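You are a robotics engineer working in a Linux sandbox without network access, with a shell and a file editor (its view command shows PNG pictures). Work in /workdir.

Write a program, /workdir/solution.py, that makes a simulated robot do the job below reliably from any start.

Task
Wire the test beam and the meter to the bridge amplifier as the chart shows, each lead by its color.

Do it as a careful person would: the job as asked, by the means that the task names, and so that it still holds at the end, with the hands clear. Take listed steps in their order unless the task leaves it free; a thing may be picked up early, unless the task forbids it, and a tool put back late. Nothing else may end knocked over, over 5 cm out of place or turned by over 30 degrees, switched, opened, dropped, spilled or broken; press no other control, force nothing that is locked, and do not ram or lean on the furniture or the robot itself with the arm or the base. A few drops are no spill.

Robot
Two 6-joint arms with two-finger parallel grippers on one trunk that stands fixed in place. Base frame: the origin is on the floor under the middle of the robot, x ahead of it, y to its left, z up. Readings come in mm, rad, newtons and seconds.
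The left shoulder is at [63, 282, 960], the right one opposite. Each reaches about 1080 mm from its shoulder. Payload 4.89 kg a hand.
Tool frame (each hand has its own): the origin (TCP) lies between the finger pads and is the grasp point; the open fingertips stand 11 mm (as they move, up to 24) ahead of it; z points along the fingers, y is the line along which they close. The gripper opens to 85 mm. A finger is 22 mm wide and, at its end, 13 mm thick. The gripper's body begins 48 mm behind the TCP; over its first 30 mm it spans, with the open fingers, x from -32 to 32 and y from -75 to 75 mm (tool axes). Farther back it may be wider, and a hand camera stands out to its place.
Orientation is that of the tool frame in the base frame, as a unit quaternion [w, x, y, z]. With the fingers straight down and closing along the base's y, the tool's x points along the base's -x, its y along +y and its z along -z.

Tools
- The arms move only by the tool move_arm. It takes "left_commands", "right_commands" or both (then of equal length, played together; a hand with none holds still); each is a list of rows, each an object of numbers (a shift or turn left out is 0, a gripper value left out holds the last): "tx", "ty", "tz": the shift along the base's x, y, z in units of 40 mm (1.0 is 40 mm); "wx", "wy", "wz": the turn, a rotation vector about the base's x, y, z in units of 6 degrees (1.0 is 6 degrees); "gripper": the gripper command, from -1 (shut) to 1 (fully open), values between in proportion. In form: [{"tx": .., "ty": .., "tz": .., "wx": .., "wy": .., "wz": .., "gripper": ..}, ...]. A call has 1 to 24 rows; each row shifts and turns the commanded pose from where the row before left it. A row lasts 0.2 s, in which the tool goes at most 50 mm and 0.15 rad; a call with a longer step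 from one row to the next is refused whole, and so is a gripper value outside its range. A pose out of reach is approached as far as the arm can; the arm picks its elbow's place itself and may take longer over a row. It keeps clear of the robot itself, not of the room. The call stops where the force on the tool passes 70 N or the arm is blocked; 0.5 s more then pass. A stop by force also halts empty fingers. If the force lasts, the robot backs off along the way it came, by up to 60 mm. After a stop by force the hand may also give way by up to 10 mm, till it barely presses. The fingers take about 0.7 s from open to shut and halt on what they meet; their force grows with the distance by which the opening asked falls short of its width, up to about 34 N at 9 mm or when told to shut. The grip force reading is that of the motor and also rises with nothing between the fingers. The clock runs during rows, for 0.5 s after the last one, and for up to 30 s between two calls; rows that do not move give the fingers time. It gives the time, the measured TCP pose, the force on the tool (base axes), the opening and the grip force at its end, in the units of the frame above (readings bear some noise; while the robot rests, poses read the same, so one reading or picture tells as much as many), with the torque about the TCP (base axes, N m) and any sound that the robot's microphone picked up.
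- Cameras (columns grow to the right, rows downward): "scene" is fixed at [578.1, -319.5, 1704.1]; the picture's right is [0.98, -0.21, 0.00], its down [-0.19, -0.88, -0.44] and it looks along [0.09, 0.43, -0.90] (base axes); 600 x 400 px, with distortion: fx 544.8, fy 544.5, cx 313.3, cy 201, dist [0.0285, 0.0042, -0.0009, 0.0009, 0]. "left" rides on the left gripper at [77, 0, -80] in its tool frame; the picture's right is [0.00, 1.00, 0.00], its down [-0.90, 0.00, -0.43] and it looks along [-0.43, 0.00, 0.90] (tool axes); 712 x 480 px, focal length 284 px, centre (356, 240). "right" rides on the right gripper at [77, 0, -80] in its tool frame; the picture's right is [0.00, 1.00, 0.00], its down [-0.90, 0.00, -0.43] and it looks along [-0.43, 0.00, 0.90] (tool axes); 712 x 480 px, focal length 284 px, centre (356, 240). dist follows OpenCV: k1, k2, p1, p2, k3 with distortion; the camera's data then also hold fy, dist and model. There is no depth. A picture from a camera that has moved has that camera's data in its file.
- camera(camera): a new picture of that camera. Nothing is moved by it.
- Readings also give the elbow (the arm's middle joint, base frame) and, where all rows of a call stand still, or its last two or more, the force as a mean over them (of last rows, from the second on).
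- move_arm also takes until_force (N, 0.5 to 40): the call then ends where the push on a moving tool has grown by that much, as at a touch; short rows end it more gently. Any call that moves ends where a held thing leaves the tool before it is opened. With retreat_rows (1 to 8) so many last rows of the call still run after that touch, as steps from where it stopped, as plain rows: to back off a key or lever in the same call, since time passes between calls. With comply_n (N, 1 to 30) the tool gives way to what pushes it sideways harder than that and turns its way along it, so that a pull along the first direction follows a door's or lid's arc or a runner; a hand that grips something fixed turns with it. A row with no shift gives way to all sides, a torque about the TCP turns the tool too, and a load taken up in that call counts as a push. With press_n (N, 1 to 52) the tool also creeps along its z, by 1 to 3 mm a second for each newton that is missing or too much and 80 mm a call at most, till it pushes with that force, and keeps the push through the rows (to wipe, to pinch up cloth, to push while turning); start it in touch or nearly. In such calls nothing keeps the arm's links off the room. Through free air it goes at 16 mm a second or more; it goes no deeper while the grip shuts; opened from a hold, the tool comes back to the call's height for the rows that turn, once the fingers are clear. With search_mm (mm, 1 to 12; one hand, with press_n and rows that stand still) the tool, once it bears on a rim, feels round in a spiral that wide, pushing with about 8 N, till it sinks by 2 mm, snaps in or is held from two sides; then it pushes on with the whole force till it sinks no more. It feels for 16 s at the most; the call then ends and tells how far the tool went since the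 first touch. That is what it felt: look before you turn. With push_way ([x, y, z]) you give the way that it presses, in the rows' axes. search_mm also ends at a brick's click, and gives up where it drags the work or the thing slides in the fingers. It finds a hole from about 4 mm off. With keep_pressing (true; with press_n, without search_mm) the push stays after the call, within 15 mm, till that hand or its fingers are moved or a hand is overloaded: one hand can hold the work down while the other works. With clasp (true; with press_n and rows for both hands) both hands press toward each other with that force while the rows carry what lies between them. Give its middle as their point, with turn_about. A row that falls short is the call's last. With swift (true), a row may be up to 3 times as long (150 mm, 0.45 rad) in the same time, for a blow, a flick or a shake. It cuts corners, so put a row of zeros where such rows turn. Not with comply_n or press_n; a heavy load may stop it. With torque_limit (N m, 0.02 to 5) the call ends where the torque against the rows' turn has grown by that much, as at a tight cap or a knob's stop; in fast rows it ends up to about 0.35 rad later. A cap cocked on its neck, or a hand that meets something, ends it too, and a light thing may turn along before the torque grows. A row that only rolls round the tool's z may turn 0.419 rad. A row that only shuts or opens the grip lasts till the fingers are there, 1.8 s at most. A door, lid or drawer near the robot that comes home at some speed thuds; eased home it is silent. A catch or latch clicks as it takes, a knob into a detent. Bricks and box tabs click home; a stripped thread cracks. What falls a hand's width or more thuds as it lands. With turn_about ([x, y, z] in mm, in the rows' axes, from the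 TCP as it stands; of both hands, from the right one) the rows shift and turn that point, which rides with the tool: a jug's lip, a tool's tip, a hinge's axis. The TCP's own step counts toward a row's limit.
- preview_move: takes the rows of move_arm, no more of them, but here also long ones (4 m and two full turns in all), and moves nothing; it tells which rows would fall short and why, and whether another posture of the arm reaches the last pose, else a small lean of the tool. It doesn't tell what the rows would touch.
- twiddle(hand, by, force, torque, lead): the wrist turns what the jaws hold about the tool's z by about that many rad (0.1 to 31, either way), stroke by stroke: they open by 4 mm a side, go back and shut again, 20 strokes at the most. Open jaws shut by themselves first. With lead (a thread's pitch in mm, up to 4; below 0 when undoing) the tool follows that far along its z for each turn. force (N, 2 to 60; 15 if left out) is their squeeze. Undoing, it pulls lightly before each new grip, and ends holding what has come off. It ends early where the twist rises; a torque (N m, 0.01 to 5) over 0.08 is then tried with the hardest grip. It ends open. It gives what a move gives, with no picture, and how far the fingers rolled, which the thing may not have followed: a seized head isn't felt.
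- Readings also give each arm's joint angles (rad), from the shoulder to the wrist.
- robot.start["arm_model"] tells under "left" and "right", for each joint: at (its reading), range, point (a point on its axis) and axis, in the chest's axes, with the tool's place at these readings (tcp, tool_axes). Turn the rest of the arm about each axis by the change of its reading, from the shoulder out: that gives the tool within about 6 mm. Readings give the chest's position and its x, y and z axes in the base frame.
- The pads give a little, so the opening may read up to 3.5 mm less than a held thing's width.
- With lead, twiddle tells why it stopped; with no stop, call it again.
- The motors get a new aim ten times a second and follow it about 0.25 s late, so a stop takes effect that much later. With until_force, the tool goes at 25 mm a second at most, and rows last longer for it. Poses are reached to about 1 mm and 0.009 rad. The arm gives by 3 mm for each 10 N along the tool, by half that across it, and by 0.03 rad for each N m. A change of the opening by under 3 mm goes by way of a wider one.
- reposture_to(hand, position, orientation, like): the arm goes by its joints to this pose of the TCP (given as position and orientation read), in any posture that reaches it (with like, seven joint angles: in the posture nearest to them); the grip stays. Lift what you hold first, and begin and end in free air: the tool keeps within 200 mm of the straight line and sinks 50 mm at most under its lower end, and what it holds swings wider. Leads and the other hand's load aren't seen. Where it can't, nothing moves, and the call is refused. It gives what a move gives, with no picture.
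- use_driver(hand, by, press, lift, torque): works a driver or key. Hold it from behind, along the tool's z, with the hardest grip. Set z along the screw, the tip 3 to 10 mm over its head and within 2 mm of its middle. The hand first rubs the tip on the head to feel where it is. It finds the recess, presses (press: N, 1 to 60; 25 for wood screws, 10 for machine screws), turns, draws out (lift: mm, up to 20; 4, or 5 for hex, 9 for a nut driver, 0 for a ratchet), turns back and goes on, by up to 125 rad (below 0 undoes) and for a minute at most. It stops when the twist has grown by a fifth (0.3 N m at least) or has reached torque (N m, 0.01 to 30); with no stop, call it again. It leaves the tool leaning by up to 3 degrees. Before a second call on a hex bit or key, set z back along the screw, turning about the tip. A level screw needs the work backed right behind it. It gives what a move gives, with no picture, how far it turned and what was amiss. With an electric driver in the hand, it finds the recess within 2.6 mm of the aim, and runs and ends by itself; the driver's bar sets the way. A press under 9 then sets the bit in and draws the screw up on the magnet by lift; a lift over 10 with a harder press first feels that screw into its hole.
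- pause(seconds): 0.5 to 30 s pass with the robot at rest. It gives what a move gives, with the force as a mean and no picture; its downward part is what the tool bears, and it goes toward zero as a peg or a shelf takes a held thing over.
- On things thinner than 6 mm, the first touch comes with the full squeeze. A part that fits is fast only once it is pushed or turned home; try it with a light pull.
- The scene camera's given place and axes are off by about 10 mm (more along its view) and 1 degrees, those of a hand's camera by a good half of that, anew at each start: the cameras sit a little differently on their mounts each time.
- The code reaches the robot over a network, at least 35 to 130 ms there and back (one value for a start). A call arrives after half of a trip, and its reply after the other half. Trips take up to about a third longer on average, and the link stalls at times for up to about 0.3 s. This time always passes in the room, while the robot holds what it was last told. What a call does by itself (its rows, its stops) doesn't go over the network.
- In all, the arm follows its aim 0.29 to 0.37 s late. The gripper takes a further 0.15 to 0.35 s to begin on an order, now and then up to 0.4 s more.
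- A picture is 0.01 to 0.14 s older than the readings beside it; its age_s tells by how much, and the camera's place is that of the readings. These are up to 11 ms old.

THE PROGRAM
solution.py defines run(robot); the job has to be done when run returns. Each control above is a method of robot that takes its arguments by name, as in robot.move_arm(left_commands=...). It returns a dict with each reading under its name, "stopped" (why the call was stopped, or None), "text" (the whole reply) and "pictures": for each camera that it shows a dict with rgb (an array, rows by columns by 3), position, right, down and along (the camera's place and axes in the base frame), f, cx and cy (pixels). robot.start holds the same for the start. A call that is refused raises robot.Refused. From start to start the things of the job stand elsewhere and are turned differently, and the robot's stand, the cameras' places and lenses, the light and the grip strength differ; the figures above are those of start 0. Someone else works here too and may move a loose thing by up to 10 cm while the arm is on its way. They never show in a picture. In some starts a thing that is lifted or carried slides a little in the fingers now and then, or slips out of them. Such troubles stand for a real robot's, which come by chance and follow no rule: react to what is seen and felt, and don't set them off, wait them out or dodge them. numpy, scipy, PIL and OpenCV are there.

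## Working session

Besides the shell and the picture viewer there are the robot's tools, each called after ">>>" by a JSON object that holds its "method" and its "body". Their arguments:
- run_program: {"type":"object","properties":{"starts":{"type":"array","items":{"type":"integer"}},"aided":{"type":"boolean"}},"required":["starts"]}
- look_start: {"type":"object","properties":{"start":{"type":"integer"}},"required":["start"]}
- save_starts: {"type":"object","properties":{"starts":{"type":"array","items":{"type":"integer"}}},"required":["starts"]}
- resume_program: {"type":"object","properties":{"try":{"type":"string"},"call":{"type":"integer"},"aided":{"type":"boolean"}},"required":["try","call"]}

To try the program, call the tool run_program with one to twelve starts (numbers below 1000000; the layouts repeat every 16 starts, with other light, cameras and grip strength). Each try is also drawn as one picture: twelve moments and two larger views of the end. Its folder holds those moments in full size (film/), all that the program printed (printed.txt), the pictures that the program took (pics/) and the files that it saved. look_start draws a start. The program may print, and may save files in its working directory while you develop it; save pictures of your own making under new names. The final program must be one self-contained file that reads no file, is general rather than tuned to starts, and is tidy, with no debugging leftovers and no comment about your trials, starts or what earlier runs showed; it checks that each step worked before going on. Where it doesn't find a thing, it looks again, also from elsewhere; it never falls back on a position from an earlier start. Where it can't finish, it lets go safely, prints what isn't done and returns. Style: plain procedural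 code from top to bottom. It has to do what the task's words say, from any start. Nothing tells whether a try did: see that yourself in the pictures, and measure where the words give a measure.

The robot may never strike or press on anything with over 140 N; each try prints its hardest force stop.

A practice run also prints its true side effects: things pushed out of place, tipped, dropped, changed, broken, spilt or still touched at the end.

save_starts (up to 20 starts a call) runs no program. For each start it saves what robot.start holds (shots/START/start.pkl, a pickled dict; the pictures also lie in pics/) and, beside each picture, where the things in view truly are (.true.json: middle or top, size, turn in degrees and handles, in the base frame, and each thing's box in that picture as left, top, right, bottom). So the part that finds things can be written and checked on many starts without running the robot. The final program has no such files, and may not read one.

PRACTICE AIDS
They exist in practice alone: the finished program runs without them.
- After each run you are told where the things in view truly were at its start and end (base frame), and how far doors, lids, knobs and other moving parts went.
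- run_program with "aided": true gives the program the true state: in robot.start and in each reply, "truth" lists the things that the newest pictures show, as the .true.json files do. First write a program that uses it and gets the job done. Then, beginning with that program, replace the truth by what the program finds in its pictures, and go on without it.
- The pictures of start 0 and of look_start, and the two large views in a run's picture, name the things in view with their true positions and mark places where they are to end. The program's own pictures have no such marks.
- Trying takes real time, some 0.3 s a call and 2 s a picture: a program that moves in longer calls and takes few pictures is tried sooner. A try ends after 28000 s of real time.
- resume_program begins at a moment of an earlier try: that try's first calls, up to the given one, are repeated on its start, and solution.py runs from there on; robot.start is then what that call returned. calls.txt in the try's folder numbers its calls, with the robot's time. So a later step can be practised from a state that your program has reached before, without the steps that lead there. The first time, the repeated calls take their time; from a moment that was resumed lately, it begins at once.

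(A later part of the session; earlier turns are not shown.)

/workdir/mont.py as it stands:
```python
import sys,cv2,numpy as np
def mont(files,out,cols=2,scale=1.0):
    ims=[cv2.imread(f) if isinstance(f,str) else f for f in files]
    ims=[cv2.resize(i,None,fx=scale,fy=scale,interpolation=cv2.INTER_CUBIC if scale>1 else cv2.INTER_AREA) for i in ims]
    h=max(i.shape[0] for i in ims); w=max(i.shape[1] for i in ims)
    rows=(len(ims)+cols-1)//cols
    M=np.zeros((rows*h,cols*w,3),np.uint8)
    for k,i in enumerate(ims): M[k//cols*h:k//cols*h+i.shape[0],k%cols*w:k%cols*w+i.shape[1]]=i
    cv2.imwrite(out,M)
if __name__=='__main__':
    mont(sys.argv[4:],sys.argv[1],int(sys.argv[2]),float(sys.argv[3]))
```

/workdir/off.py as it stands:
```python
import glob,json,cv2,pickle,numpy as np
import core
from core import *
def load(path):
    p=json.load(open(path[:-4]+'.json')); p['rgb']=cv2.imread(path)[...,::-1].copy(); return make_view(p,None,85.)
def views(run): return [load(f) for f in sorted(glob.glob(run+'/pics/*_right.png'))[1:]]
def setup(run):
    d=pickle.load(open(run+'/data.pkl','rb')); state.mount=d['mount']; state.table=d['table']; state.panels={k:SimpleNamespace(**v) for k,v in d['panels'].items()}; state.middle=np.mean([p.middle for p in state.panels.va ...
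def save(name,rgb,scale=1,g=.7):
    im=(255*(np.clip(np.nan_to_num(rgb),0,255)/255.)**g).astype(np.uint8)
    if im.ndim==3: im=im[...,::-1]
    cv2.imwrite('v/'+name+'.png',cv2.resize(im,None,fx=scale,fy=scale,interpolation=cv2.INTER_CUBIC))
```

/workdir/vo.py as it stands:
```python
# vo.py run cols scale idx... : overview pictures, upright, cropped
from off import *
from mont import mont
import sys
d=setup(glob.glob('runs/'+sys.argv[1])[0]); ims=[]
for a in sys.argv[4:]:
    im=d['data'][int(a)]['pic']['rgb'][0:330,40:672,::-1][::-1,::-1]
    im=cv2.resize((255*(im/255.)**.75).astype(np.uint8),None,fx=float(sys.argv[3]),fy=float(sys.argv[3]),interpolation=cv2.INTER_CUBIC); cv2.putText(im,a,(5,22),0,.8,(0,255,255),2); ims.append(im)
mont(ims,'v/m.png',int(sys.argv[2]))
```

>>> {"method": "run_program", "body": {"starts": [46,32,34,36,37,38,40,41,44,45,47]}}

```text
start 46: the program ran to its end; ended at 835 s after 530 calls; force stops 0; side effects: none; picture: runs/012_start46/film.png
truly, at the start (base frame, mm): red lead middle [707.0, -234.0, 738.0]; red plug middle [677.0, -122.0, 746.0], turned -3.0 degrees; red plug middle [748.0, -126.0, 746.0], turned -3.0 degrees; black lead middle [571.0, -196.0, 742.0]; black plug middle [555.0, -81.0, 746.0], turned -9.0 degrees; black plug middle [626.0, -93.0, 747.0], turned -10.0 degrees; green lead middle [863.0, -117.0, 743.0]; green plug middle [824.0, -7.0, 746.0], turned 2.0 degrees; green plug middle [895.0, -5.0, 746.0], turned 2.0 degrees; blue lead middle [658.0, -109.0, 743.0]; blue plug middle [688.0, 4.0, 746.0], turned -33.0 degrees; blue plug middle [748.0, -35.0, 746.0], turned -33.0 degrees; yellow lead middle [979.0, -63.0, 743.0]; yellow plug middle [940.0, 7.0, 746.0], turned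 -1.0 degrees; wiring chart middle [816.0, 292.0, 873.0], turned 8.0 degrees
truly, at the end (base frame, mm): red lead middle [653.0, -56.0, 761.0]; red plug middle [567.0, 47.0, 785.0], turned 0.0 degrees; red plug middle [736.0, 46.0, 785.0], turned 0.0 degrees; black lead middle [651.0, -42.0, 762.0]; black plug middle [531.0, 46.0, 785.0], turned 0.0 degrees; black plug middle [772.0, 46.0, 785.0], turned 0.0 degrees; green lead middle [723.0, -56.0, 762.0]; green plug middle [639.0, 46.0, 785.0], turned 0.0 degrees; green plug middle [808.0, 46.0, 785.0], turned 0.0 degrees; blue lead middle [725.0, -44.0, 770.0]; blue plug middle [603.0, 47.0, 785.0], turned 0.0 degrees; blue plug middle [844.0, 47.0, 785.0], turned 0.0 degrees; yellow lead middle [935.0, -42.0, 754.0]; yellow plug middle [880.0, 47.0, 785.0], turned 0.0 degrees
50 sockets sighted, median miss 0.21 px
Not done: []

start 32: the program ran to its end; ended at 714 s after 512 calls; force stops 0; side effects: none; picture: runs/012_start32/film.png
truly, at the start (base frame, mm): red lead middle [612.0, -109.0, 743.0]; red plug middle [531.0, -26.0, 746.0], turned 27.0 degrees; red plug middle [595.0, 6.0, 746.0], turned 27.0 degrees; black lead middle [351.0, -43.0, 743.0]; black plug middle [379.0, 70.0, 746.0], turned -32.0 degrees; black plug middle [440.0, 32.0, 746.0], turned -32.0 degrees; green lead middle [841.0, -94.0, 743.0]; green plug middle [781.0, 5.0, 746.0], turned 13.0 degrees; green plug middle [850.0, 22.0, 746.0], turned 13.0 degrees; blue lead middle [686.0, -115.0, 744.0]; blue plug middle [666.0, -1.0, 746.0], turned -8.0 degrees; blue plug middle [737.0, -10.0, 746.0], turned -8.0 degrees; yellow lead middle [944.0, -27.0, 743.0]; yellow plug middle [890.0, 14.0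, 746.0], turned 7.0 degrees; wiring chart middle [731.0, 372.0, 873.0], turned -4.0 degrees
truly, at the end (base frame, mm): red lead middle [601.0, -7.0, 761.0]; red plug middle [517.0, 96.0, 785.0], turned 0.0 degrees; red plug middle [686.0, 96.0, 785.0], turned 0.0 degrees; black lead middle [605.0, 5.0, 771.0]; black plug middle [481.0, 96.0, 785.0], turned 0.0 degrees; black plug middle [722.0, 96.0, 785.0], turned 0.0 degrees; green lead middle [682.0, 22.0, 782.0]; green plug middle [589.0, 96.0, 785.0], turned 0.0 degrees; green plug middle [758.0, 97.0, 785.0], turned 0.0 degrees; blue lead middle [773.0, -44.0, 754.0]; blue plug middle [664.0, 2.0, 747.0], turned 35.0 degrees; blue plug middle [794.0, 97.0, 785.0], turned 0.0 degrees; yellow lead middle [884.0, 8.0, 755.0]; yellow plug middle [830.0, 97.0, 785.0], turned 0.0 degrees
50 sockets sighted, median miss 0.15 px
Not done: [('blue', 'beam')]

start 34: the program ran to its end; ended at 651 s after 470 calls; force stops 0; side effects: none; picture: runs/012_start34/film.png
truly, at the start (base frame, mm): red lead middle [453.0, -209.0, 743.0]; red plug middle [420.0, -97.0, 746.0], turned -2.0 degrees; red plug middle [492.0, -100.0, 746.0], turned -2.0 degrees; black lead middle [278.0, -194.0, 743.0]; black plug middle [293.0, -79.0, 746.0], turned -25.0 degrees; black plug middle [358.0, -109.0, 746.0], turned -25.0 degrees; green lead middle [740.0, -174.0, 743.0]; green plug middle [678.0, -76.0, 746.0], turned 15.0 degrees; green plug middle [747.0, -58.0, 746.0], turned 15.0 degrees; blue lead middle [582.0, -186.0, 743.0]; blue plug middle [543.0, -76.0, 746.0], turned 2.0 degrees; blue plug middle [614.0, -74.0, 746.0], turned 2.0 degrees; yellow lead middle [848.0, -126.0, 743.0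]; yellow plug middle [810.0, -82.0, 746.0], turned -2.0 degrees; wiring chart middle [576.0, 274.0, 873.0], turned -8.0 degrees
truly, at the end (base frame, mm): red lead middle [503.0, -106.0, 761.0]; red plug middle [417.0, -4.0, 785.0], turned 0.0 degrees; red plug middle [586.0, -4.0, 785.0], turned 0.0 degrees; black lead middle [502.0, -95.0, 769.0]; black plug middle [381.0, -3.0, 785.0], turned 1.0 degrees; black plug middle [622.0, -4.0, 785.0], turned 0.0 degrees; green lead middle [581.0, -117.0, 754.0]; green plug middle [489.0, -3.0, 785.0], turned 0.0 degrees; green plug middle [741.0, -65.0, 747.0], turned -59.0 degrees; blue lead middle [573.0, -94.0, 768.0]; blue plug middle [453.0, -3.0, 785.0], turned 0.0 degrees; blue plug middle [694.0, -4.0, 785.0], turned 0.0 degrees; yellow lead middle [783.0, -92.0, 755.0]; yellow plug middle [730.0, -3.0, 785.0], turned 0.0 degrees; wiring chart middle [576.0, 274.0, 873.0], turned -8.0 degrees
49 sockets sighted, median miss 0.22 px
Not done: [('green', 'amplifier')]

start 36: the program ran to its end; ended at 543 s after 349 calls; force stops 0; side effects: none; picture: runs/012_start36/film.png
truly, at the start (base frame, mm): red lead middle [601.0, -261.0, 744.0]; red plug middle [573.0, -148.0, 746.0], turned -3.0 degrees; red plug middle [644.0, -153.0, 746.0], turned -4.0 degrees; black lead middle [540.0, -262.0, 742.0]; black plug middle [462.0, -176.0, 746.0], turned 24.0 degrees; black plug middle [527.0, -147.0, 746.0], turned 24.0 degrees; green lead middle [850.0, -210.0, 743.0]; green plug middle [807.0, -102.0, 746.0], turned 4.0 degrees; green plug middle [878.0, -97.0, 746.0], turned 4.0 degrees; blue lead middle [695.0, -233.0, 743.0]; blue plug middle [684.0, -117.0, 746.0],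 turned -13.0 degrees; blue plug middle [754.0, -133.0, 746.0], turned -13.0 degrees; yellow lead middle [981.0, -166.0, 743.0]; yellow plug middle [947.0, -103.0, 746.0], turned -8.0 degrees; wiring chart middle [728.0, 241.0, 873.0], turned -3.0 degrees
truly, at the end (base frame, mm): red lead middle [652.0, -155.0, 761.0]; red plug middle [567.0, -54.0, 785.0], turned 0.0 degrees; red plug middle [736.0, -53.0, 785.0], turned 0.0 degrees; black lead middle [652.0, -145.0, 769.0]; black plug middle [531.0, -54.0, 785.0], turned 0.0 degrees; black plug middle [772.0, -54.0, 785.0], turned 0.0 degrees; green lead middle [722.0, -157.0, 766.0]; green plug middle [639.0, -53.0, 785.0], turned 0.0 degrees; green plug middle [808.0, -54.0, 785.0], turned 0.0 degrees; blue lead middle [724.0, -145.0, 767.0]; blue plug middle [603.0, -54.0, 785.0], turned 0.0 degrees; blue plug middle [844.0, -54.0, 785.0], turned 0.0 degrees; yellow lead middle [935.0, -142.0, 754.0]; yellow plug middle [880.0, -53.0, 785.0], turned 0.0 degrees
51 sockets sighted, median miss 0.24 px
Not done: []

start 37: the program ran to its end; ended at 663 s after 472 calls; force stops 0; side effects: none; picture: runs/012_start37/film.png
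truly, at the start (base frame, mm): red lead middle [538.0, -101.0, 743.0]; red plug middle [531.0, 15.0, 746.0], turned -14.0 degrees; red plug middle [600.0, -3.0, 746.0], turned -14.0 degrees; black lead middle [379.0, -94.0, 743.0]; black plug middle [388.0, 21.0, 746.0], turned -23.0 degrees; black plug middle [454.0, -6.0, 746.0], turned -23.0 degrees; green lead middle [834.0, -77.0, 743.0]; green plug middle [765.0, 17.0, 746.0], turned 19.0 degrees; green plug middle [833.0, 39.0, 746.0], turned 19.0 degrees; blue lead middle [698.0, -62.0, 743.0]; blue plug middle [644.0, 41.0, 746.0], turned 10.0 degrees; blue plug middle [715.0, 53.0, 746.0], turned 10.0 degrees; yellow lead middle [930.0, -19.0, 743.0]; yellow plug middle [882.0, 39.0, 746.0], turned 0.0 degrees; wiring chart middle [660.0, 355.0, 873.0], turned 6.0 degrees
truly, at the end (base frame, mm): red lead middle [594.0, 0.0, 764.0]; red plug middle [517.0, 97.0, 785.0], turned 0.0 degrees; red plug middle [686.0, 97.0, 785.0], turned 0.0 degrees; black lead middle [601.0, 7.0, 765.0]; black plug middle [481.0, 97.0, 785.0], turned 0.0 degrees; black plug middle [722.0, 97.0, 785.0], turned 0.0 degrees; green lead middle [676.0, -19.0, 754.0]; green plug middle [589.0, 97.0, 785.0], turned 0.0 degrees; green plug middle [830.0, 37.0, 747.0], turned -55.0 degrees; blue lead middle [673.0, 7.0, 765.0]; blue plug middle [553.0, 97.0, 785.0], turned 0.0 degrees; blue plug middle [794.0, 96.0, 785.0], turned 0.0 degrees; yellow lead middle [885.0, 8.0, 755.0]; yellow plug middle [830.0, 97.0, 785.0], turned 0.0 degrees; wiring chart middle [660.0, 355.0, 873.0], turned 6.0 degrees
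51 sockets sighted, median miss 0.18 px
Not done: [('green', 'amplifier')]

start 38: the program ran to its end; ended at 666 s after 502 calls; force stops 0; side effects: none; picture: runs/012_start38/film.png
truly, at the start (base frame, mm): red lead middle [579.0, -250.0, 742.0]; red plug middle [521.0, -149.0, 746.0], turned 12.0 degrees; red plug middle [590.0, -135.0, 746.0], turned 13.0 degrees; black lead middle [345.0, -192.0, 743.0]; black plug middle [340.0, -76.0, 746.0], turned -16.0 degrees; black plug middle [409.0, -95.0, 746.0], turned -15.0 degrees; green lead middle [766.0, -180.0, 743.0]; green plug middle [676.0, -106.0, 746.0], turned 33.0 degrees; green plug middle [736.0, -68.0, 746.0], turned 33.0 degrees; blue lead middle [587.0, -181.0, 743.0]; blue plug middle [526.0, -82.0, 746.0], turned 13.0 degrees; blue plug middle [596.0, -65.0, 746.0], turned 13.0 degrees; yellow lead middle [865.0, -105.0, 743.0]; yellow plug middle [819.0, -42.0, 746.0], turned 2.0 degrees; wiring chart middle [561.0, 237.0, 873.0], turned -12.0 degrees
truly, at the end (base frame, mm): red lead middle [488.0, -99.0, 763.0]; red plug middle [417.0, -3.0, 785.0], turned 0.0 degrees; red plug middle [586.0, -3.0, 785.0], turned 0.0 degrees; black lead middle [501.0, -92.0, 763.0]; black plug middle [381.0, -3.0, 785.0], turned 0.0 degrees; black plug middle [622.0, -4.0, 785.0], turned 0.0 degrees; green lead middle [575.0, -121.0, 753.0]; green plug middle [489.0, -4.0, 785.0], turned 0.0 degrees; green plug middle [732.0, -72.0, 747.0], turned -58.0 degrees; blue lead middle [572.0, -92.0, 763.0]; blue plug middle [453.0, -3.0, 785.0], turned 0.0 degrees; blue plug middle [694.0, -4.0, 785.0], turned 0.0 degrees; yellow lead middle [797.0, -92.0, 755.0]; yellow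 plug middle [730.0, -3.0, 785.0], turned 0.0 degrees; wiring chart middle [561.0, 237.0, 873.0], turned -12.0 degrees
50 sockets sighted, median miss 0.16 px
Not done: [('green', 'amplifier')]

start 40: the program ran to its end; ended at 519 s after 354 calls; force stops 0; side effects: none; picture: runs/012_start40/film.png
truly, at the start (base frame, mm): red lead middle [617.0, -176.0, 743.0]; red plug middle [548.0, -83.0, 746.0], turned 18.0 degrees; red plug middle [616.0, -60.0, 746.0], turned 18.0 degrees; black lead middle [426.0, -225.0, 742.0]; black plug middle [419.0, -109.0, 746.0], turned -14.0 degrees; black plug middle [488.0, -127.0, 746.0], turned -14.0 degrees; green lead middle [825.0, -171.0, 743.0]; green plug middle [789.0, -60.0, 746.0], turned 0.0 degrees; green plug middle [861.0, -61.0, 746.0], turned 0.0 degrees; blue lead middle [729.0, -225.0, 742.0]; blue plug middle [680.0, -119.0, 746.0], turned 7.0 degrees; blue plug middle [750.0, -110.0, 746.0], turned 7.0 degrees; yellow lead middle [943.0, -127.0, 743.0]; yellow plug middle [896.0, -85.0, 746.0], turned -1.0 degrees; wiring chart middle [802.0, 259.0, 873.0], turned 10.0 degrees
truly, at the end (base frame, mm): red lead middle [602.0, -105.0, 761.0]; red plug middle [517.0, -3.0, 785.0], turned 0.0 degrees; red plug middle [686.0, -4.0, 785.0], turned 0.0 degrees; black lead middle [602.0, -94.0, 769.0]; black plug middle [481.0, -3.0, 785.0], turned 0.0 degrees; black plug middle [722.0, -3.0, 785.0], turned 0.0 degrees; green lead middle [673.0, -107.0, 766.0]; green plug middle [589.0, -4.0, 785.0], turned 0.0 degrees; green plug middle [758.0, -3.0, 785.0], turned 0.0 degrees; blue lead middle [673.0, -94.0, 767.0]; blue plug middle [553.0, -4.0, 785.0], turned 0.0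 degrees; blue plug middle [794.0, -3.0, 785.0], turned 0.0 degrees; yellow lead middle [885.0, -93.0, 756.0]; yellow plug middle [830.0, -4.0, 785.0], turned 0.0 degrees
50 sockets sighted, median miss 0.12 px
Not done: []

start 41: the program ran to its end; ended at 669 s after 445 calls; force stops 2, the hardest at 90 N; side effects: none; picture: runs/012_start41/film.png
truly, at the start (base frame, mm): red lead middle [558.0, -93.0, 743.0]; red plug middle [589.0, 15.0, 746.0], turned -37.0 degrees; red plug middle [649.0, -17.0, 746.0], turned -31.0 degrees; black lead middle [464.0, -60.0, 743.0]; black plug middle [424.0, 48.0, 746.0], turned 4.0 degrees; black plug middle [494.0, 53.0, 746.0], turned 3.0 degrees; green lead middle [799.0, -76.0, 743.0]; green plug middle [826.0, 37.0, 746.0], turned -33.0 degrees; green plug middle [896.0, -6.0, 746.0], turned -36.0 degrees; blue lead middle [731.0, -137.0, 742.0]; blue plug middle [673.0, -25.0, 746.0], turned 11.0 degrees; blue plug middle [839.0, -56.0, 746.0], turned -56.0 degrees; yellow lead middle [987.0, -25.0, 743.0]; yellow plug middle [939.0, 24.0, 746.0], turned 1.0 degrees; wiring chart middle [767.0, 377.0, 873.0], turned -2.0 degrees
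truly, at the end (base frame, mm): red lead middle [646.0, -5.0, 761.0]; red plug middle [567.0, 96.0, 785.0], turned 0.0 degrees; red plug middle [736.0, 97.0, 785.0], turned 0.0 degrees; black lead middle [652.0, 8.0, 762.0]; black plug middle [531.0, 97.0, 785.0], turned 0.0 degrees; black plug middle [772.0, 96.0, 785.0], turned 0.0 degrees; green lead middle [722.0, -6.0, 763.0]; green plug middle [639.0, 97.0, 785.0], turned 0.0 degrees; green plug middle [808.0, 96.0, 785.0], turned -1.0 degrees; blue lead middle [602.0, -86.0, 747.0]; blue plug middle [603.0, 97.0, 785.0], turned 0.0 degrees; blue plug middle [611.0, -178.0, 626.0], turned 106.0 degrees; yellow lead middle [934.0, 7.0, 755.0]; yellow plug middle [880.0, 96.0, 785.0], turned 0.0 degrees
50 sockets sighted, median miss 0.18 px
Not done: []

start 44: the program ran to its end; ended at 547 s after 373 calls; force stops 0; side effects: none; picture: runs/012_start44/film.png
truly, at the start (base frame, mm): red lead middle [612.0, -285.0, 742.0]; red plug middle [547.0, -188.0, 746.0], turned 16.0 degrees; red plug middle [615.0, -169.0, 746.0], turned 16.0 degrees; black lead middle [385.0, -174.0, 743.0]; black plug middle [416.0, -62.0, 746.0], turned -33.0 degrees; black plug middle [476.0, -101.0, 746.0], turned -33.0 degrees; green lead middle [730.0, -240.0, 747.0]; green plug middle [695.0, -117.0, 746.0], turned -6.0 degrees; green plug middle [825.0, -155.0, 747.0], turned 158.0 degrees; blue lead middle [782.0, -234.0, 743.0]; blue plug middle [733.0, -132.0, 746.0], turned 3.0 degrees; blue plug middle [800.0, -117.0, 747.0], turned 10.0 degrees; yellow lead middle [922.0, -178.0, 743.0]; yellow plug middle [863.0, -135.0, 746.0], turned 0.0 degrees; wiring chart middle [667.0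, 171.0, 873.0], turned -4.0 degrees
truly, at the end (base frame, mm): red lead middle [562.0, -112.0, 795.0]; red plug middle [517.0, -53.0, 785.0], turned 0.0 degrees; red plug middle [686.0, -53.0, 785.0], turned -1.0 degrees; black lead middle [603.0, -145.0, 771.0]; black plug middle [481.0, -53.0, 785.0], turned 1.0 degrees; black plug middle [722.0, -53.0, 785.0], turned 0.0 degrees; green lead middle [673.0, -155.0, 763.0]; green plug middle [589.0, -54.0, 785.0], turned 0.0 degrees; green plug middle [758.0, -53.0, 785.0], turned -178.0 degrees; blue lead middle [671.0, -145.0, 772.0]; blue plug middle [553.0, -54.0, 785.0], turned 0.0 degrees; blue plug middle [794.0, -53.0, 785.0], turned 0.0 degrees; yellow lead middle [885.0, -143.0, 755.0]; yellow plug middle [830.0, -54.0, 785.0], turned 0.0 degrees; wiring chart middle [667.0, 171.0, 873.0], turned -4.0 degrees
51 sockets sighted, median miss 0.25 px
Not done: []

start 45: the program ran to its end; ended at 556 s after 384 calls; force stops 0; side effects: none; picture: runs/012_start45/film.png
truly, at the start (base frame, mm): red lead middle [619.0, -261.0, 743.0]; red plug middle [550.0, -167.0, 746.0], turned 18.0 degrees; red plug middle [618.0, -144.0, 746.0], turned 18.0 degrees; black lead middle [455.0, -297.0, 742.0]; black plug middle [427.0, -184.0, 746.0], turned -3.0 degrees; black plug middle [497.0, -189.0, 746.0], turned -3.0 degrees; green lead middle [828.0, -219.0, 743.0]; green plug middle [786.0, -111.0, 746.0], turned 3.0 degrees; green plug middle [857.0, -107.0, 746.0], turned 3.0 degrees; blue lead middle [705.0, -208.0, 743.0]; blue plug middle [670.0, -97.0, 746.0], turned -1.0 degrees; blue plug middle [742.0, -98.0, 746.0], turned -1.0 degrees; yellow lead middle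 [959.0, -171.0, 743.0]; yellow plug middle [917.0, -123.0, 746.0], turned 8.0 degrees; wiring chart middle [659.0, 202.0, 873.0], turned -1.0 degrees
truly, at the end (base frame, mm): red lead middle [602.0, -156.0, 761.0]; red plug middle [517.0, -54.0, 785.0], turned 0.0 degrees; red plug middle [686.0, -54.0, 785.0], turned 0.0 degrees; black lead middle [602.0, -144.0, 770.0]; black plug middle [481.0, -53.0, 785.0], turned 0.0 degrees; black plug middle [722.0, -54.0, 785.0], turned 0.0 degrees; green lead middle [668.0, -157.0, 766.0]; green plug middle [589.0, -53.0, 785.0], turned 0.0 degrees; green plug middle [758.0, -54.0, 785.0], turned 0.0 degrees; blue lead middle [672.0, -144.0, 767.0]; blue plug middle [553.0, -54.0, 785.0], turned 0.0 degrees; blue plug middle [794.0, -53.0, 785.0], turned 0.0 degrees; yellow lead middle [882.0, -142.0, 755.0]; yellow plug middle [830.0, -54.0, 785.0], turned 0.0 degrees
50 sockets sighted, median miss 0.15 px
Not done: []

start 47: the program ran to its end; ended at 654 s after 441 calls; force stops 0; side effects: none; picture: runs/012_start47/film.png
truly, at the start (base frame, mm): red lead middle [578.0, -224.0, 743.0]; red plug middle [589.0, -109.0, 746.0], turned -24.0 degrees; red plug middle [655.0, -138.0, 746.0], turned -24.0 degrees; black lead middle [453.0, -286.0, 742.0]; black plug middle [452.0, -170.0, 746.0], turned -18.0 degrees; black plug middle [520.0, -192.0, 746.0], turned -18.0 degrees; green lead middle [867.0, -220.0, 743.0]; green plug middle [823.0, -112.0, 746.0], turned 4.0 degrees; green plug middle [894.0, -107.0, 746.0], turned 4.0 degrees; blue lead middle [737.0, -261.0, 742.0]; blue plug middle [711.0, -147.0, 746.0], turned -5.0 degrees; blue plug middle [782.0, -154.0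, 746.0], turned -5.0 degrees; yellow lead middle [980.0, -165.0, 743.0]; yellow plug middle [933.0, -99.0, 746.0], turned 2.0 degrees; wiring chart middle [870.0, 251.0, 873.0], turned 4.0 degrees
truly, at the end (base frame, mm): red lead middle [652.0, -156.0, 761.0]; red plug middle [567.0, -54.0, 785.0], turned 0.0 degrees; red plug middle [736.0, -54.0, 785.0], turned 0.0 degrees; black lead middle [652.0, -144.0, 769.0]; black plug middle [531.0, -54.0, 785.0], turned 0.0 degrees; black plug middle [772.0, -53.0, 785.0], turned 0.0 degrees; green lead middle [719.0, -155.0, 766.0]; green plug middle [639.0, -54.0, 785.0], turned 0.0 degrees; green plug middle [808.0, -53.0, 785.0], turned 0.0 degrees; blue lead middle [723.0, -144.0, 767.0]; blue plug middle [603.0, -54.0, 785.0], turned 0.0 degrees; blue plug middle [844.0, -53.0, 785.0], turned 0.0 degrees; yellow lead middle [935.0, -143.0, 754.0]; yellow plug middle [880.0, -54.0, 785.0], turned 0.0 degrees
50 sockets sighted, median miss 0.17 px
Not done: []
```

```bash
cd /workdir && f(){ grep -v "touch\|snap\|home\|leads\|pairs\|seen\|pinched" runs/012_start$1/log.txt | cut -d' ' -f1,3- | cut -c1-150; }; echo 34; f 34 | sed -n '/lead green/,$p' | head -16; echo 32; f 32 | sed -n '2,32p'; echo 41; f 41 | sed -n '2,60p' | grep -v "seated$"
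```

```text
34
c231 v33 lead green (([749.1 -66.0] 103.1 0.92) ([679.5 -83.8] 105.2 0.72))
c234 v34 pinch 4.00 ([689.7 -118.0 743.9] 108.0 2 10.0) 0 25
c234 v34 tug to [680.0 -184.9 746.8]
c244 v34 tugged True [0.14 0.36] 2.30 None
c252 v35 lead green (([748.8 -68.8] 101.7 0.91) ([670.7 -183.4] 125.7 0.91))
c255 v36 grasp [670.7 -183.7 746.8] 126.3 0.92 (15 126.3) mess 0.00
c276 v37 outcome green beam seated
c280 v38 lead green (([733.9 -69.2] 31.7 0.91))
c283 v39 grasp [734.2 -69.3 746.8] 31.1 0.93 None mess None
c286 v40 pinch 26.0 ([616.2 -151.9 742.3] 26.5 2 120.0) 0 31
c286 v40 tug to None
c289 v41 grasp [734.0 -69.3 746.8] 31.1 0.92 None mess None
c289 v41 outcome green amplifier hemmed in
c292 v42 lead green (([733.7 -69.7] 31.1 0.90))
c295 v43 grasp [734.3 -69.2 746.8] 31.1 0.92 None mess None
c298 v44 pinch 26.0 ([616.2 -152.3 742.3] 26.5 2 120.0) 0 31
32
c44 v13 lead green (([782.3 -2.32] 102.9 0.92) ([851.8 13.9] 102.7 0.92))
c47 v14 grasp [782.3 -1.63 746.0] 103.5 0.92 (15 103.5) mess 0.00
c68 v15 outcome green beam seated
c72 v16 lead green (([841.2 17.5] 27.2 0.92))
c75 v17 grasp [840.9 18.2 746.0] 26.6 0.93 (15 26.6) mess 4.00
c95 v18 outcome green amplifier seated
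c102 v20 lead red (([534.2 -33.2] 116.7 0.93) ([598.2 -1.12] 116.1 0.92))
c105 v21 grasp [598.5 -0.47 746.0] 116.9 0.58 (15 116.9) mess 164.0
c108 v22 pinch 25.0 ([663.6 -122.7 741.5] 90.2 2 115.0) 0 28
c108 v22 tug to [586.0 -54.9 746.0]
c115 v22 gap 0.70
c122 v23 grasp [598.3 0.07 746.0] 117.5 0.57 (15 117.5) mess 144.0
c146 v24 miss 18.4 [0.70 -22.2 1.40]
c157 v24 miss 18.1 [-2.30 -20.8 1.30]
c168 v24 miss 17.8 [0.00 -0.40 -0.20]
c173 v24 outcome red amplifier put down
c177 v25 lead red (([535.3 -27.7] 145.1 0.93) ([667.5 63.4] 105.6 0.90))
c180 v26 pinch 52.0 ([710.6 -41.6 741.5] 109.3 2 90.0) 18 31
c180 v26 tug to [631.5 -23.7 746.0]
c195 v27 grasp [667.5 64.1 746.0] 106.2 0.92 (15 106.2) mess 60.0
c198 v28 pinch 28.0 ([710.3 -42.6 741.5] 108.3 2 90.0) 17 31
c198 v28 tug to [631.2 -23.7 746.0]
c204 v28 gap 0.80
c211 v29 grasp [667.4 65.4 746.0] 107.3 0.92 (15 107.3) mess 48.0
c232 v30 outcome red amplifier seated
c236 v31 lead red (([534.9 -28.9] 145.1 0.91))
c239 v32 grasp [534.5 -28.6 746.0] 145.1 0.92 (15 145.1) mess 0.00
c259 v33 outcome red beam seated
c266 v35 lead blue (([736.6 -17.0] 86.8 0.89) ([667.8 -7.15] 91.3 0.78))
c269 v36 pinch 4.00 ([734.9 -51.6 743.2] 84.9 2 10.0) 0 24
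c269 v36 tug to [737.3 -84.1 746.0]
41
c44 v13 lead black (([424.3 38.9] 95.3 0.91) ([494.8 44.7] 93.6 0.88))
c47 v14 grasp [494.2 45.1 746.5] 92.7 0.92 (15 92.7) mess 0.00
c72 v16 lead red (([644.1 -23.5] 58.8 0.90) ([582.9 8.49] 54.3 0.81))
c75 v17 grasp [643.7 -23.3 746.5] 58.8 0.93 (15 58.8) mess 72.0
c78 v18 pinch 7.00 ([617.4 -65.7 742.4] 62.4 2 25.0) 0 31
c78 v18 tug to [619.8 -85.1 746.5]
c87 v18 tugged True [-0.03 0.15] 2.80 None
c91 v18 outcome red amplifier hemmed in
c95 v19 lead red (([628.7 -81.0] 73.7 0.90) ([584.5 6.93] 68.7 0.84))
c98 v20 grasp [584.3 7.75 746.5] 67.5 0.89 (15 67.5) mess 88.0
c101 v21 pinch 7.00 ([566.1 -38.7 742.4] 62.8 2 25.0) 0 29
c101 v21 tug to [632.3 1.80 746.5]
c110 v21 tugged True [-0.15 0.13] 3.00 None
c114 v21 outcome red beam hemmed in
c118 v22 lead red (([630.7 -0.49] 86.3 0.87) ([644.8 -64.8] 110.6 0.85))
c121 v23 grasp [630.3 -0.26 746.5] 85.7 0.93 (15 85.7) mess 0.00
c146 v25 lead red (([642.4 -61.1] 41.8 0.88))
c149 v26 grasp [642.5 -61.0 746.5] 42.3 0.91 (15 42.3) mess 196.0
c152 v27 pinch 4.00 ([615.2 -83.2 743.6] 31.1 2 10.0) 0 31
c152 v27 tug to [630.4 -85.1 746.5]
c161 v27 tugged True [-0.12 -0.15] 2.50 None
c165 v27 outcome red amplifier hemmed in
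c169 v28 lead red (([650.5 -90.0] 47.3 0.90))
c172 v29 grasp [650.4 -90.0 746.5] 47.9 0.92 (15 47.9) mess 4.00
c198 v31 lead black (([509.7 23.5] 160.9 0.90))
c201 v32 grasp [508.7 24.0 746.5] 161.5 0.94 (15 161.5) mess 0.00
c226 v34 lead blue (([831.5 -60.4] 33.6 0.94) ([670.9 -25.5] 94.2 0.85))
c229 v35 pinch 7.00 ([672.4 -75.6 742.4] 88.2 2 25.0) 0 26
c229 v35 tug to [706.8 -81.6 746.5]
c238 v35 tugged True [-0.11 -0.08] 2.00 None
c246 v36 lead blue (([702.9 -81.7] 94.8 0.94) ([833.4 -62.7] 41.8 0.94))
c249 v37 grasp [702.8 -81.6 746.5] 94.2 0.95 (15 94.2) mess 0.00
c275 v39 lead blue (([832.2 -58.7] 23.9 0.93))
c278 v40 grasp [832.4 -58.3 746.5] 23.9 0.93 (15 23.9) mess 92.0
c306 v43 lead green (([889.0 -13.3] 52.4 0.94) ([820.9 32.0] 54.0 0.77))
c309 v44 tug to None
c312 v45 grasp [821.1 30.8 746.5] 58.8 0.67 (15 58.8) mess 236.0
c315 v46 tug to None
c318 v47 grasp [821.1 31.0 746.5] 58.8 0.67 (15 58.8) mess 236.0
c328 stop stopped in row 11 (right hand): the force on the tool passed its limit at 84 N (the readings are from after the stop); the commanded pose is
c329 stop None [40.3, 2.0, -10.1] []
c331 stop None [30.0, 1.9, -15.4] []
c331 v48 outcome green beam put down
c332 stop None [32.4, 2.1, -18.4] []
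c333 stop stopped in row 4 (right hand): the force on the tool passed its limit at 90 N (the readings are from after the stop); the commanded pose is 
c334 stop None [25.3, 13.2, -24.1] []
c335 v49 lead green (([887.1 -11.0] 33.3 0.94) ([694.9 58.0] 97.7 0.62))
c336 stop None [27.5, 7.0, -26.9] []
c337 stop None [27.0, 6.8, -25.8] []
c338 v50 pinch 21.0 ([699.2 -61.0 742.0] 101.6 2 95.0) 0 31
c338 v50 tug to [742.8 -47.6 746.5]
c339 stop None [-0.1, 0.0, -1.5] ['heard: pop']
c347 v50 tugged True [-0.00 -0.07] 2.50 None
```

```bash
cd /workdir && grep "seen\|touch" runs/012_start41/log.txt | sed -n '/v4[0-9]/p'; grep -A12 "c347" runs/012_start41/log.txt | cut -c1-120; python3 - <<'E'
import pickle
d=pickle.load(open('/workdir/runs/012_start41/data.pkl','rb'))
for l in d['log']:
    if 325<=l[0]<=340: print(l[:5])
E
python3 vo.py 012_start41 3 0.85 13 16 19 25 31 34 39 40 41 43 48 49
```

```text
c283 t438 v40 touch -0.23
c288 t442 v41 seen -0.62 side 0.59 tip -0.73 edges 0.79
c322 t490 v47 touch -0.33
c327 t494 v48 seen -0.76 side 0.42 tip -2.33 edges 0.62
c347 t532 v50 tugged True [-0.00 -0.07] 2.50 None
c355 t542 v51 leads (green yellow) (-3.00 5.50)
c355 t542 v51 lead green (([857.0 -45.3] 64.9 0.93) ([719.8 -52.0] 110.8 0.90))
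c358 t546 v52 grasp [719.8 -51.4 746.5] 110.6 0.93 (15 110.6) mess 16.0
c363 t555 v52 touch -0.13
c368 t560 v53 seen -0.62 side 0.47 tip -1.53 edges 0.69
c376 t572 v53 snap 16.7 [-0.60 -9.70 1.60]
c376 t572 v53 home [0.78 0.79 -0.31] 0 0
c379 t577 v53 outcome green beam seated
c383 t581 v54 leads (green yellow) (-9.00 5.50)
c383 t581 v54 lead green (([852.9 -39.9] 18.9 0.94))
c386 t586 v55 grasp [853.0 -39.8 746.5] 19.5 0.92 (15 19.5) mess 0.00
c391 t596 v55 touch -0.33
(325, 493.5, [817.8, 24.9, 829.4], [-0.3, 0.4, -1.5], 12.7)
(326, 494.4, [817.2, 24.5, 829.8], [0.1, 0.6, -0.9], 12.7)
(328, 498.2, [707.8, 42.4, 829.0], [44.0, 1.8, -11.2], 2.9)
(329, 499.5, [709.4, 42.5, 829.9], [40.3, 2.0, -10.1], 2.9)
(330, 502.3, [716.7, 40.5, 830.1], [8.6, 0.1, -3.1], 24.3)
(331, 504.5, [704.5, 43.6, 854.2], [30.0, 1.9, -15.4], 27.4)
(332, 505.6, [705.8, 43.7, 862.8], [32.4, 2.1, -18.4], 27.9)
(333, 507.0, [704.7, 13.7, 881.7], [27.8, 12.9, -24.2], 75.2)
(334, 507.9, [704.5, 13.7, 881.8], [25.3, 13.2, -24.1], 74.8)
(336, 511.9, [695.6, 28.8, 885.0], [27.5, 7.0, -26.9], 85.4)
(337, 512.9, [695.6, 29.3, 885.1], [27.0, 6.8, -25.8], 85.4)
(339, 515.2, [694.3, -64.1, 897.2], [-0.1, 0.0, -1.5], 14.4)
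(340, 517.3, [699.5, -61.4, 791.1], [-0.1, 1.1, 0.5], 14.4)
```

View /workdir/v/m.png

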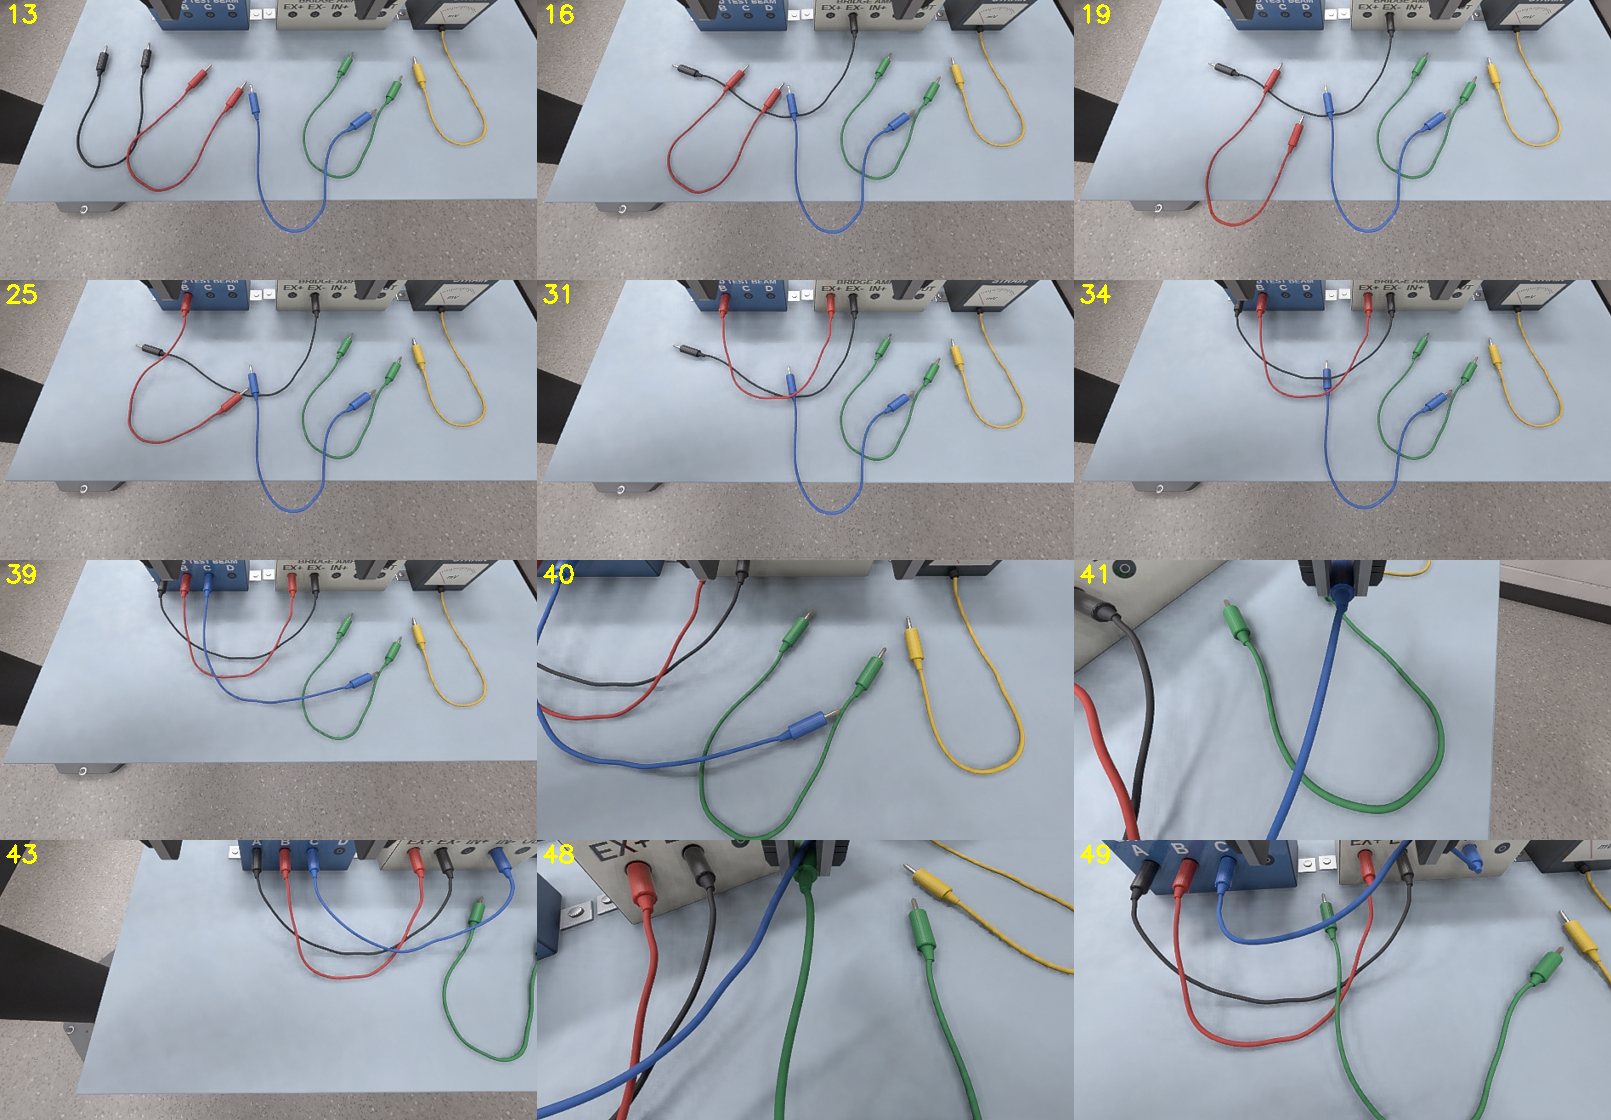

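```bash
cd /workdir && grep "leads" runs/012_start32/log.txt | head -6 | cut -c1-100; grep "leads" runs/012_start41/log.txt | head -3| cut -c1-100;  f(){ grep -v "touch\|snap\|home\|leads\|pairs\|seen\|pinched" runs/012_start$1/log.txt | cut -d' ' -f1,3- | cut -c1-120; }; f 32 | sed -n '33,50p';  python3 vo.py 012_start32 3 0.85 13 20 23 24 25 31 35 37 $(python3 -c "
import pickle; print(len(pickle.load(open('runs/012_start32/data.pkl','rb'))['data'])-1)")
```

```text
c44 t52 v13 leads (red black green blue yellow) (21.0 4.00 3.00 3.00 5.50)
c72 t94 v16 leads (red black green blue yellow) (21.0 4.00 -6.00 22.0 5.50)
c99 t135 v19 leads (red black blue yellow) (1.00 3.00 1.00 4.50)
c177 t238 v25 leads (red black blue yellow) (-2.00 4.00 22.0 4.50)
c236 t316 v31 leads (red black blue yellow) (-8.00 3.00 21.0 4.50)
c263 t357 v34 leads (black blue yellow) (1.00 0.00 4.50)
c44 t54 v13 leads (red black green blue yellow) (21.0 3.00 22.0 3.00 5.50)
c72 t100 v16 leads (red black green blue yellow) (1.00 14.0 23.0 3.00 5.50)
c95 t138 v19 leads (red black green blue yellow) (-2.00 33.0 21.0 2.00 5.50)
c279 v36 tugged True [-0.18 -0.05] 2.00 None
c290 v38 lead blue (([736.8 -81.3] 92.1 0.92) ([667.9 -8.33] 89.5 0.75))
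c293 v39 tug to None
c296 v40 outcome blue beam not found
c302 v42 lead blue (([736.6 -81.6] 92.7 0.91) ([667.8 -8.49] 88.9 0.42))
c305 v43 tug to None
c308 v44 outcome blue beam not found
c329 v51 lead blue (([737.5 -81.7] 92.7 0.91))
c332 v52 grasp [737.3 -81.3 746.0] 92.7 0.92 (15 92.7) mess 0.00
c353 v53 outcome blue amplifier seated
c375 v60 lead blue ()
c396 v67 lead blue ()
c399 v68 lead black (([437.0 24.9] 57.3 0.94) ([376.6 62.8] 57.6 0.88))
c402 v69 grasp [436.2 25.6 746.0] 58.2 0.93 (15 58.2) mess 0.00
c424 v70 outcome black amplifier seated
c428 v71 lead black (([459.2 35.4] 150.7 0.92))
c431 v72 grasp [458.0 36.4 746.0] 150.1 0.91 (15 150.1) mess 0.00
c452 v73 outcome black beam seated
```

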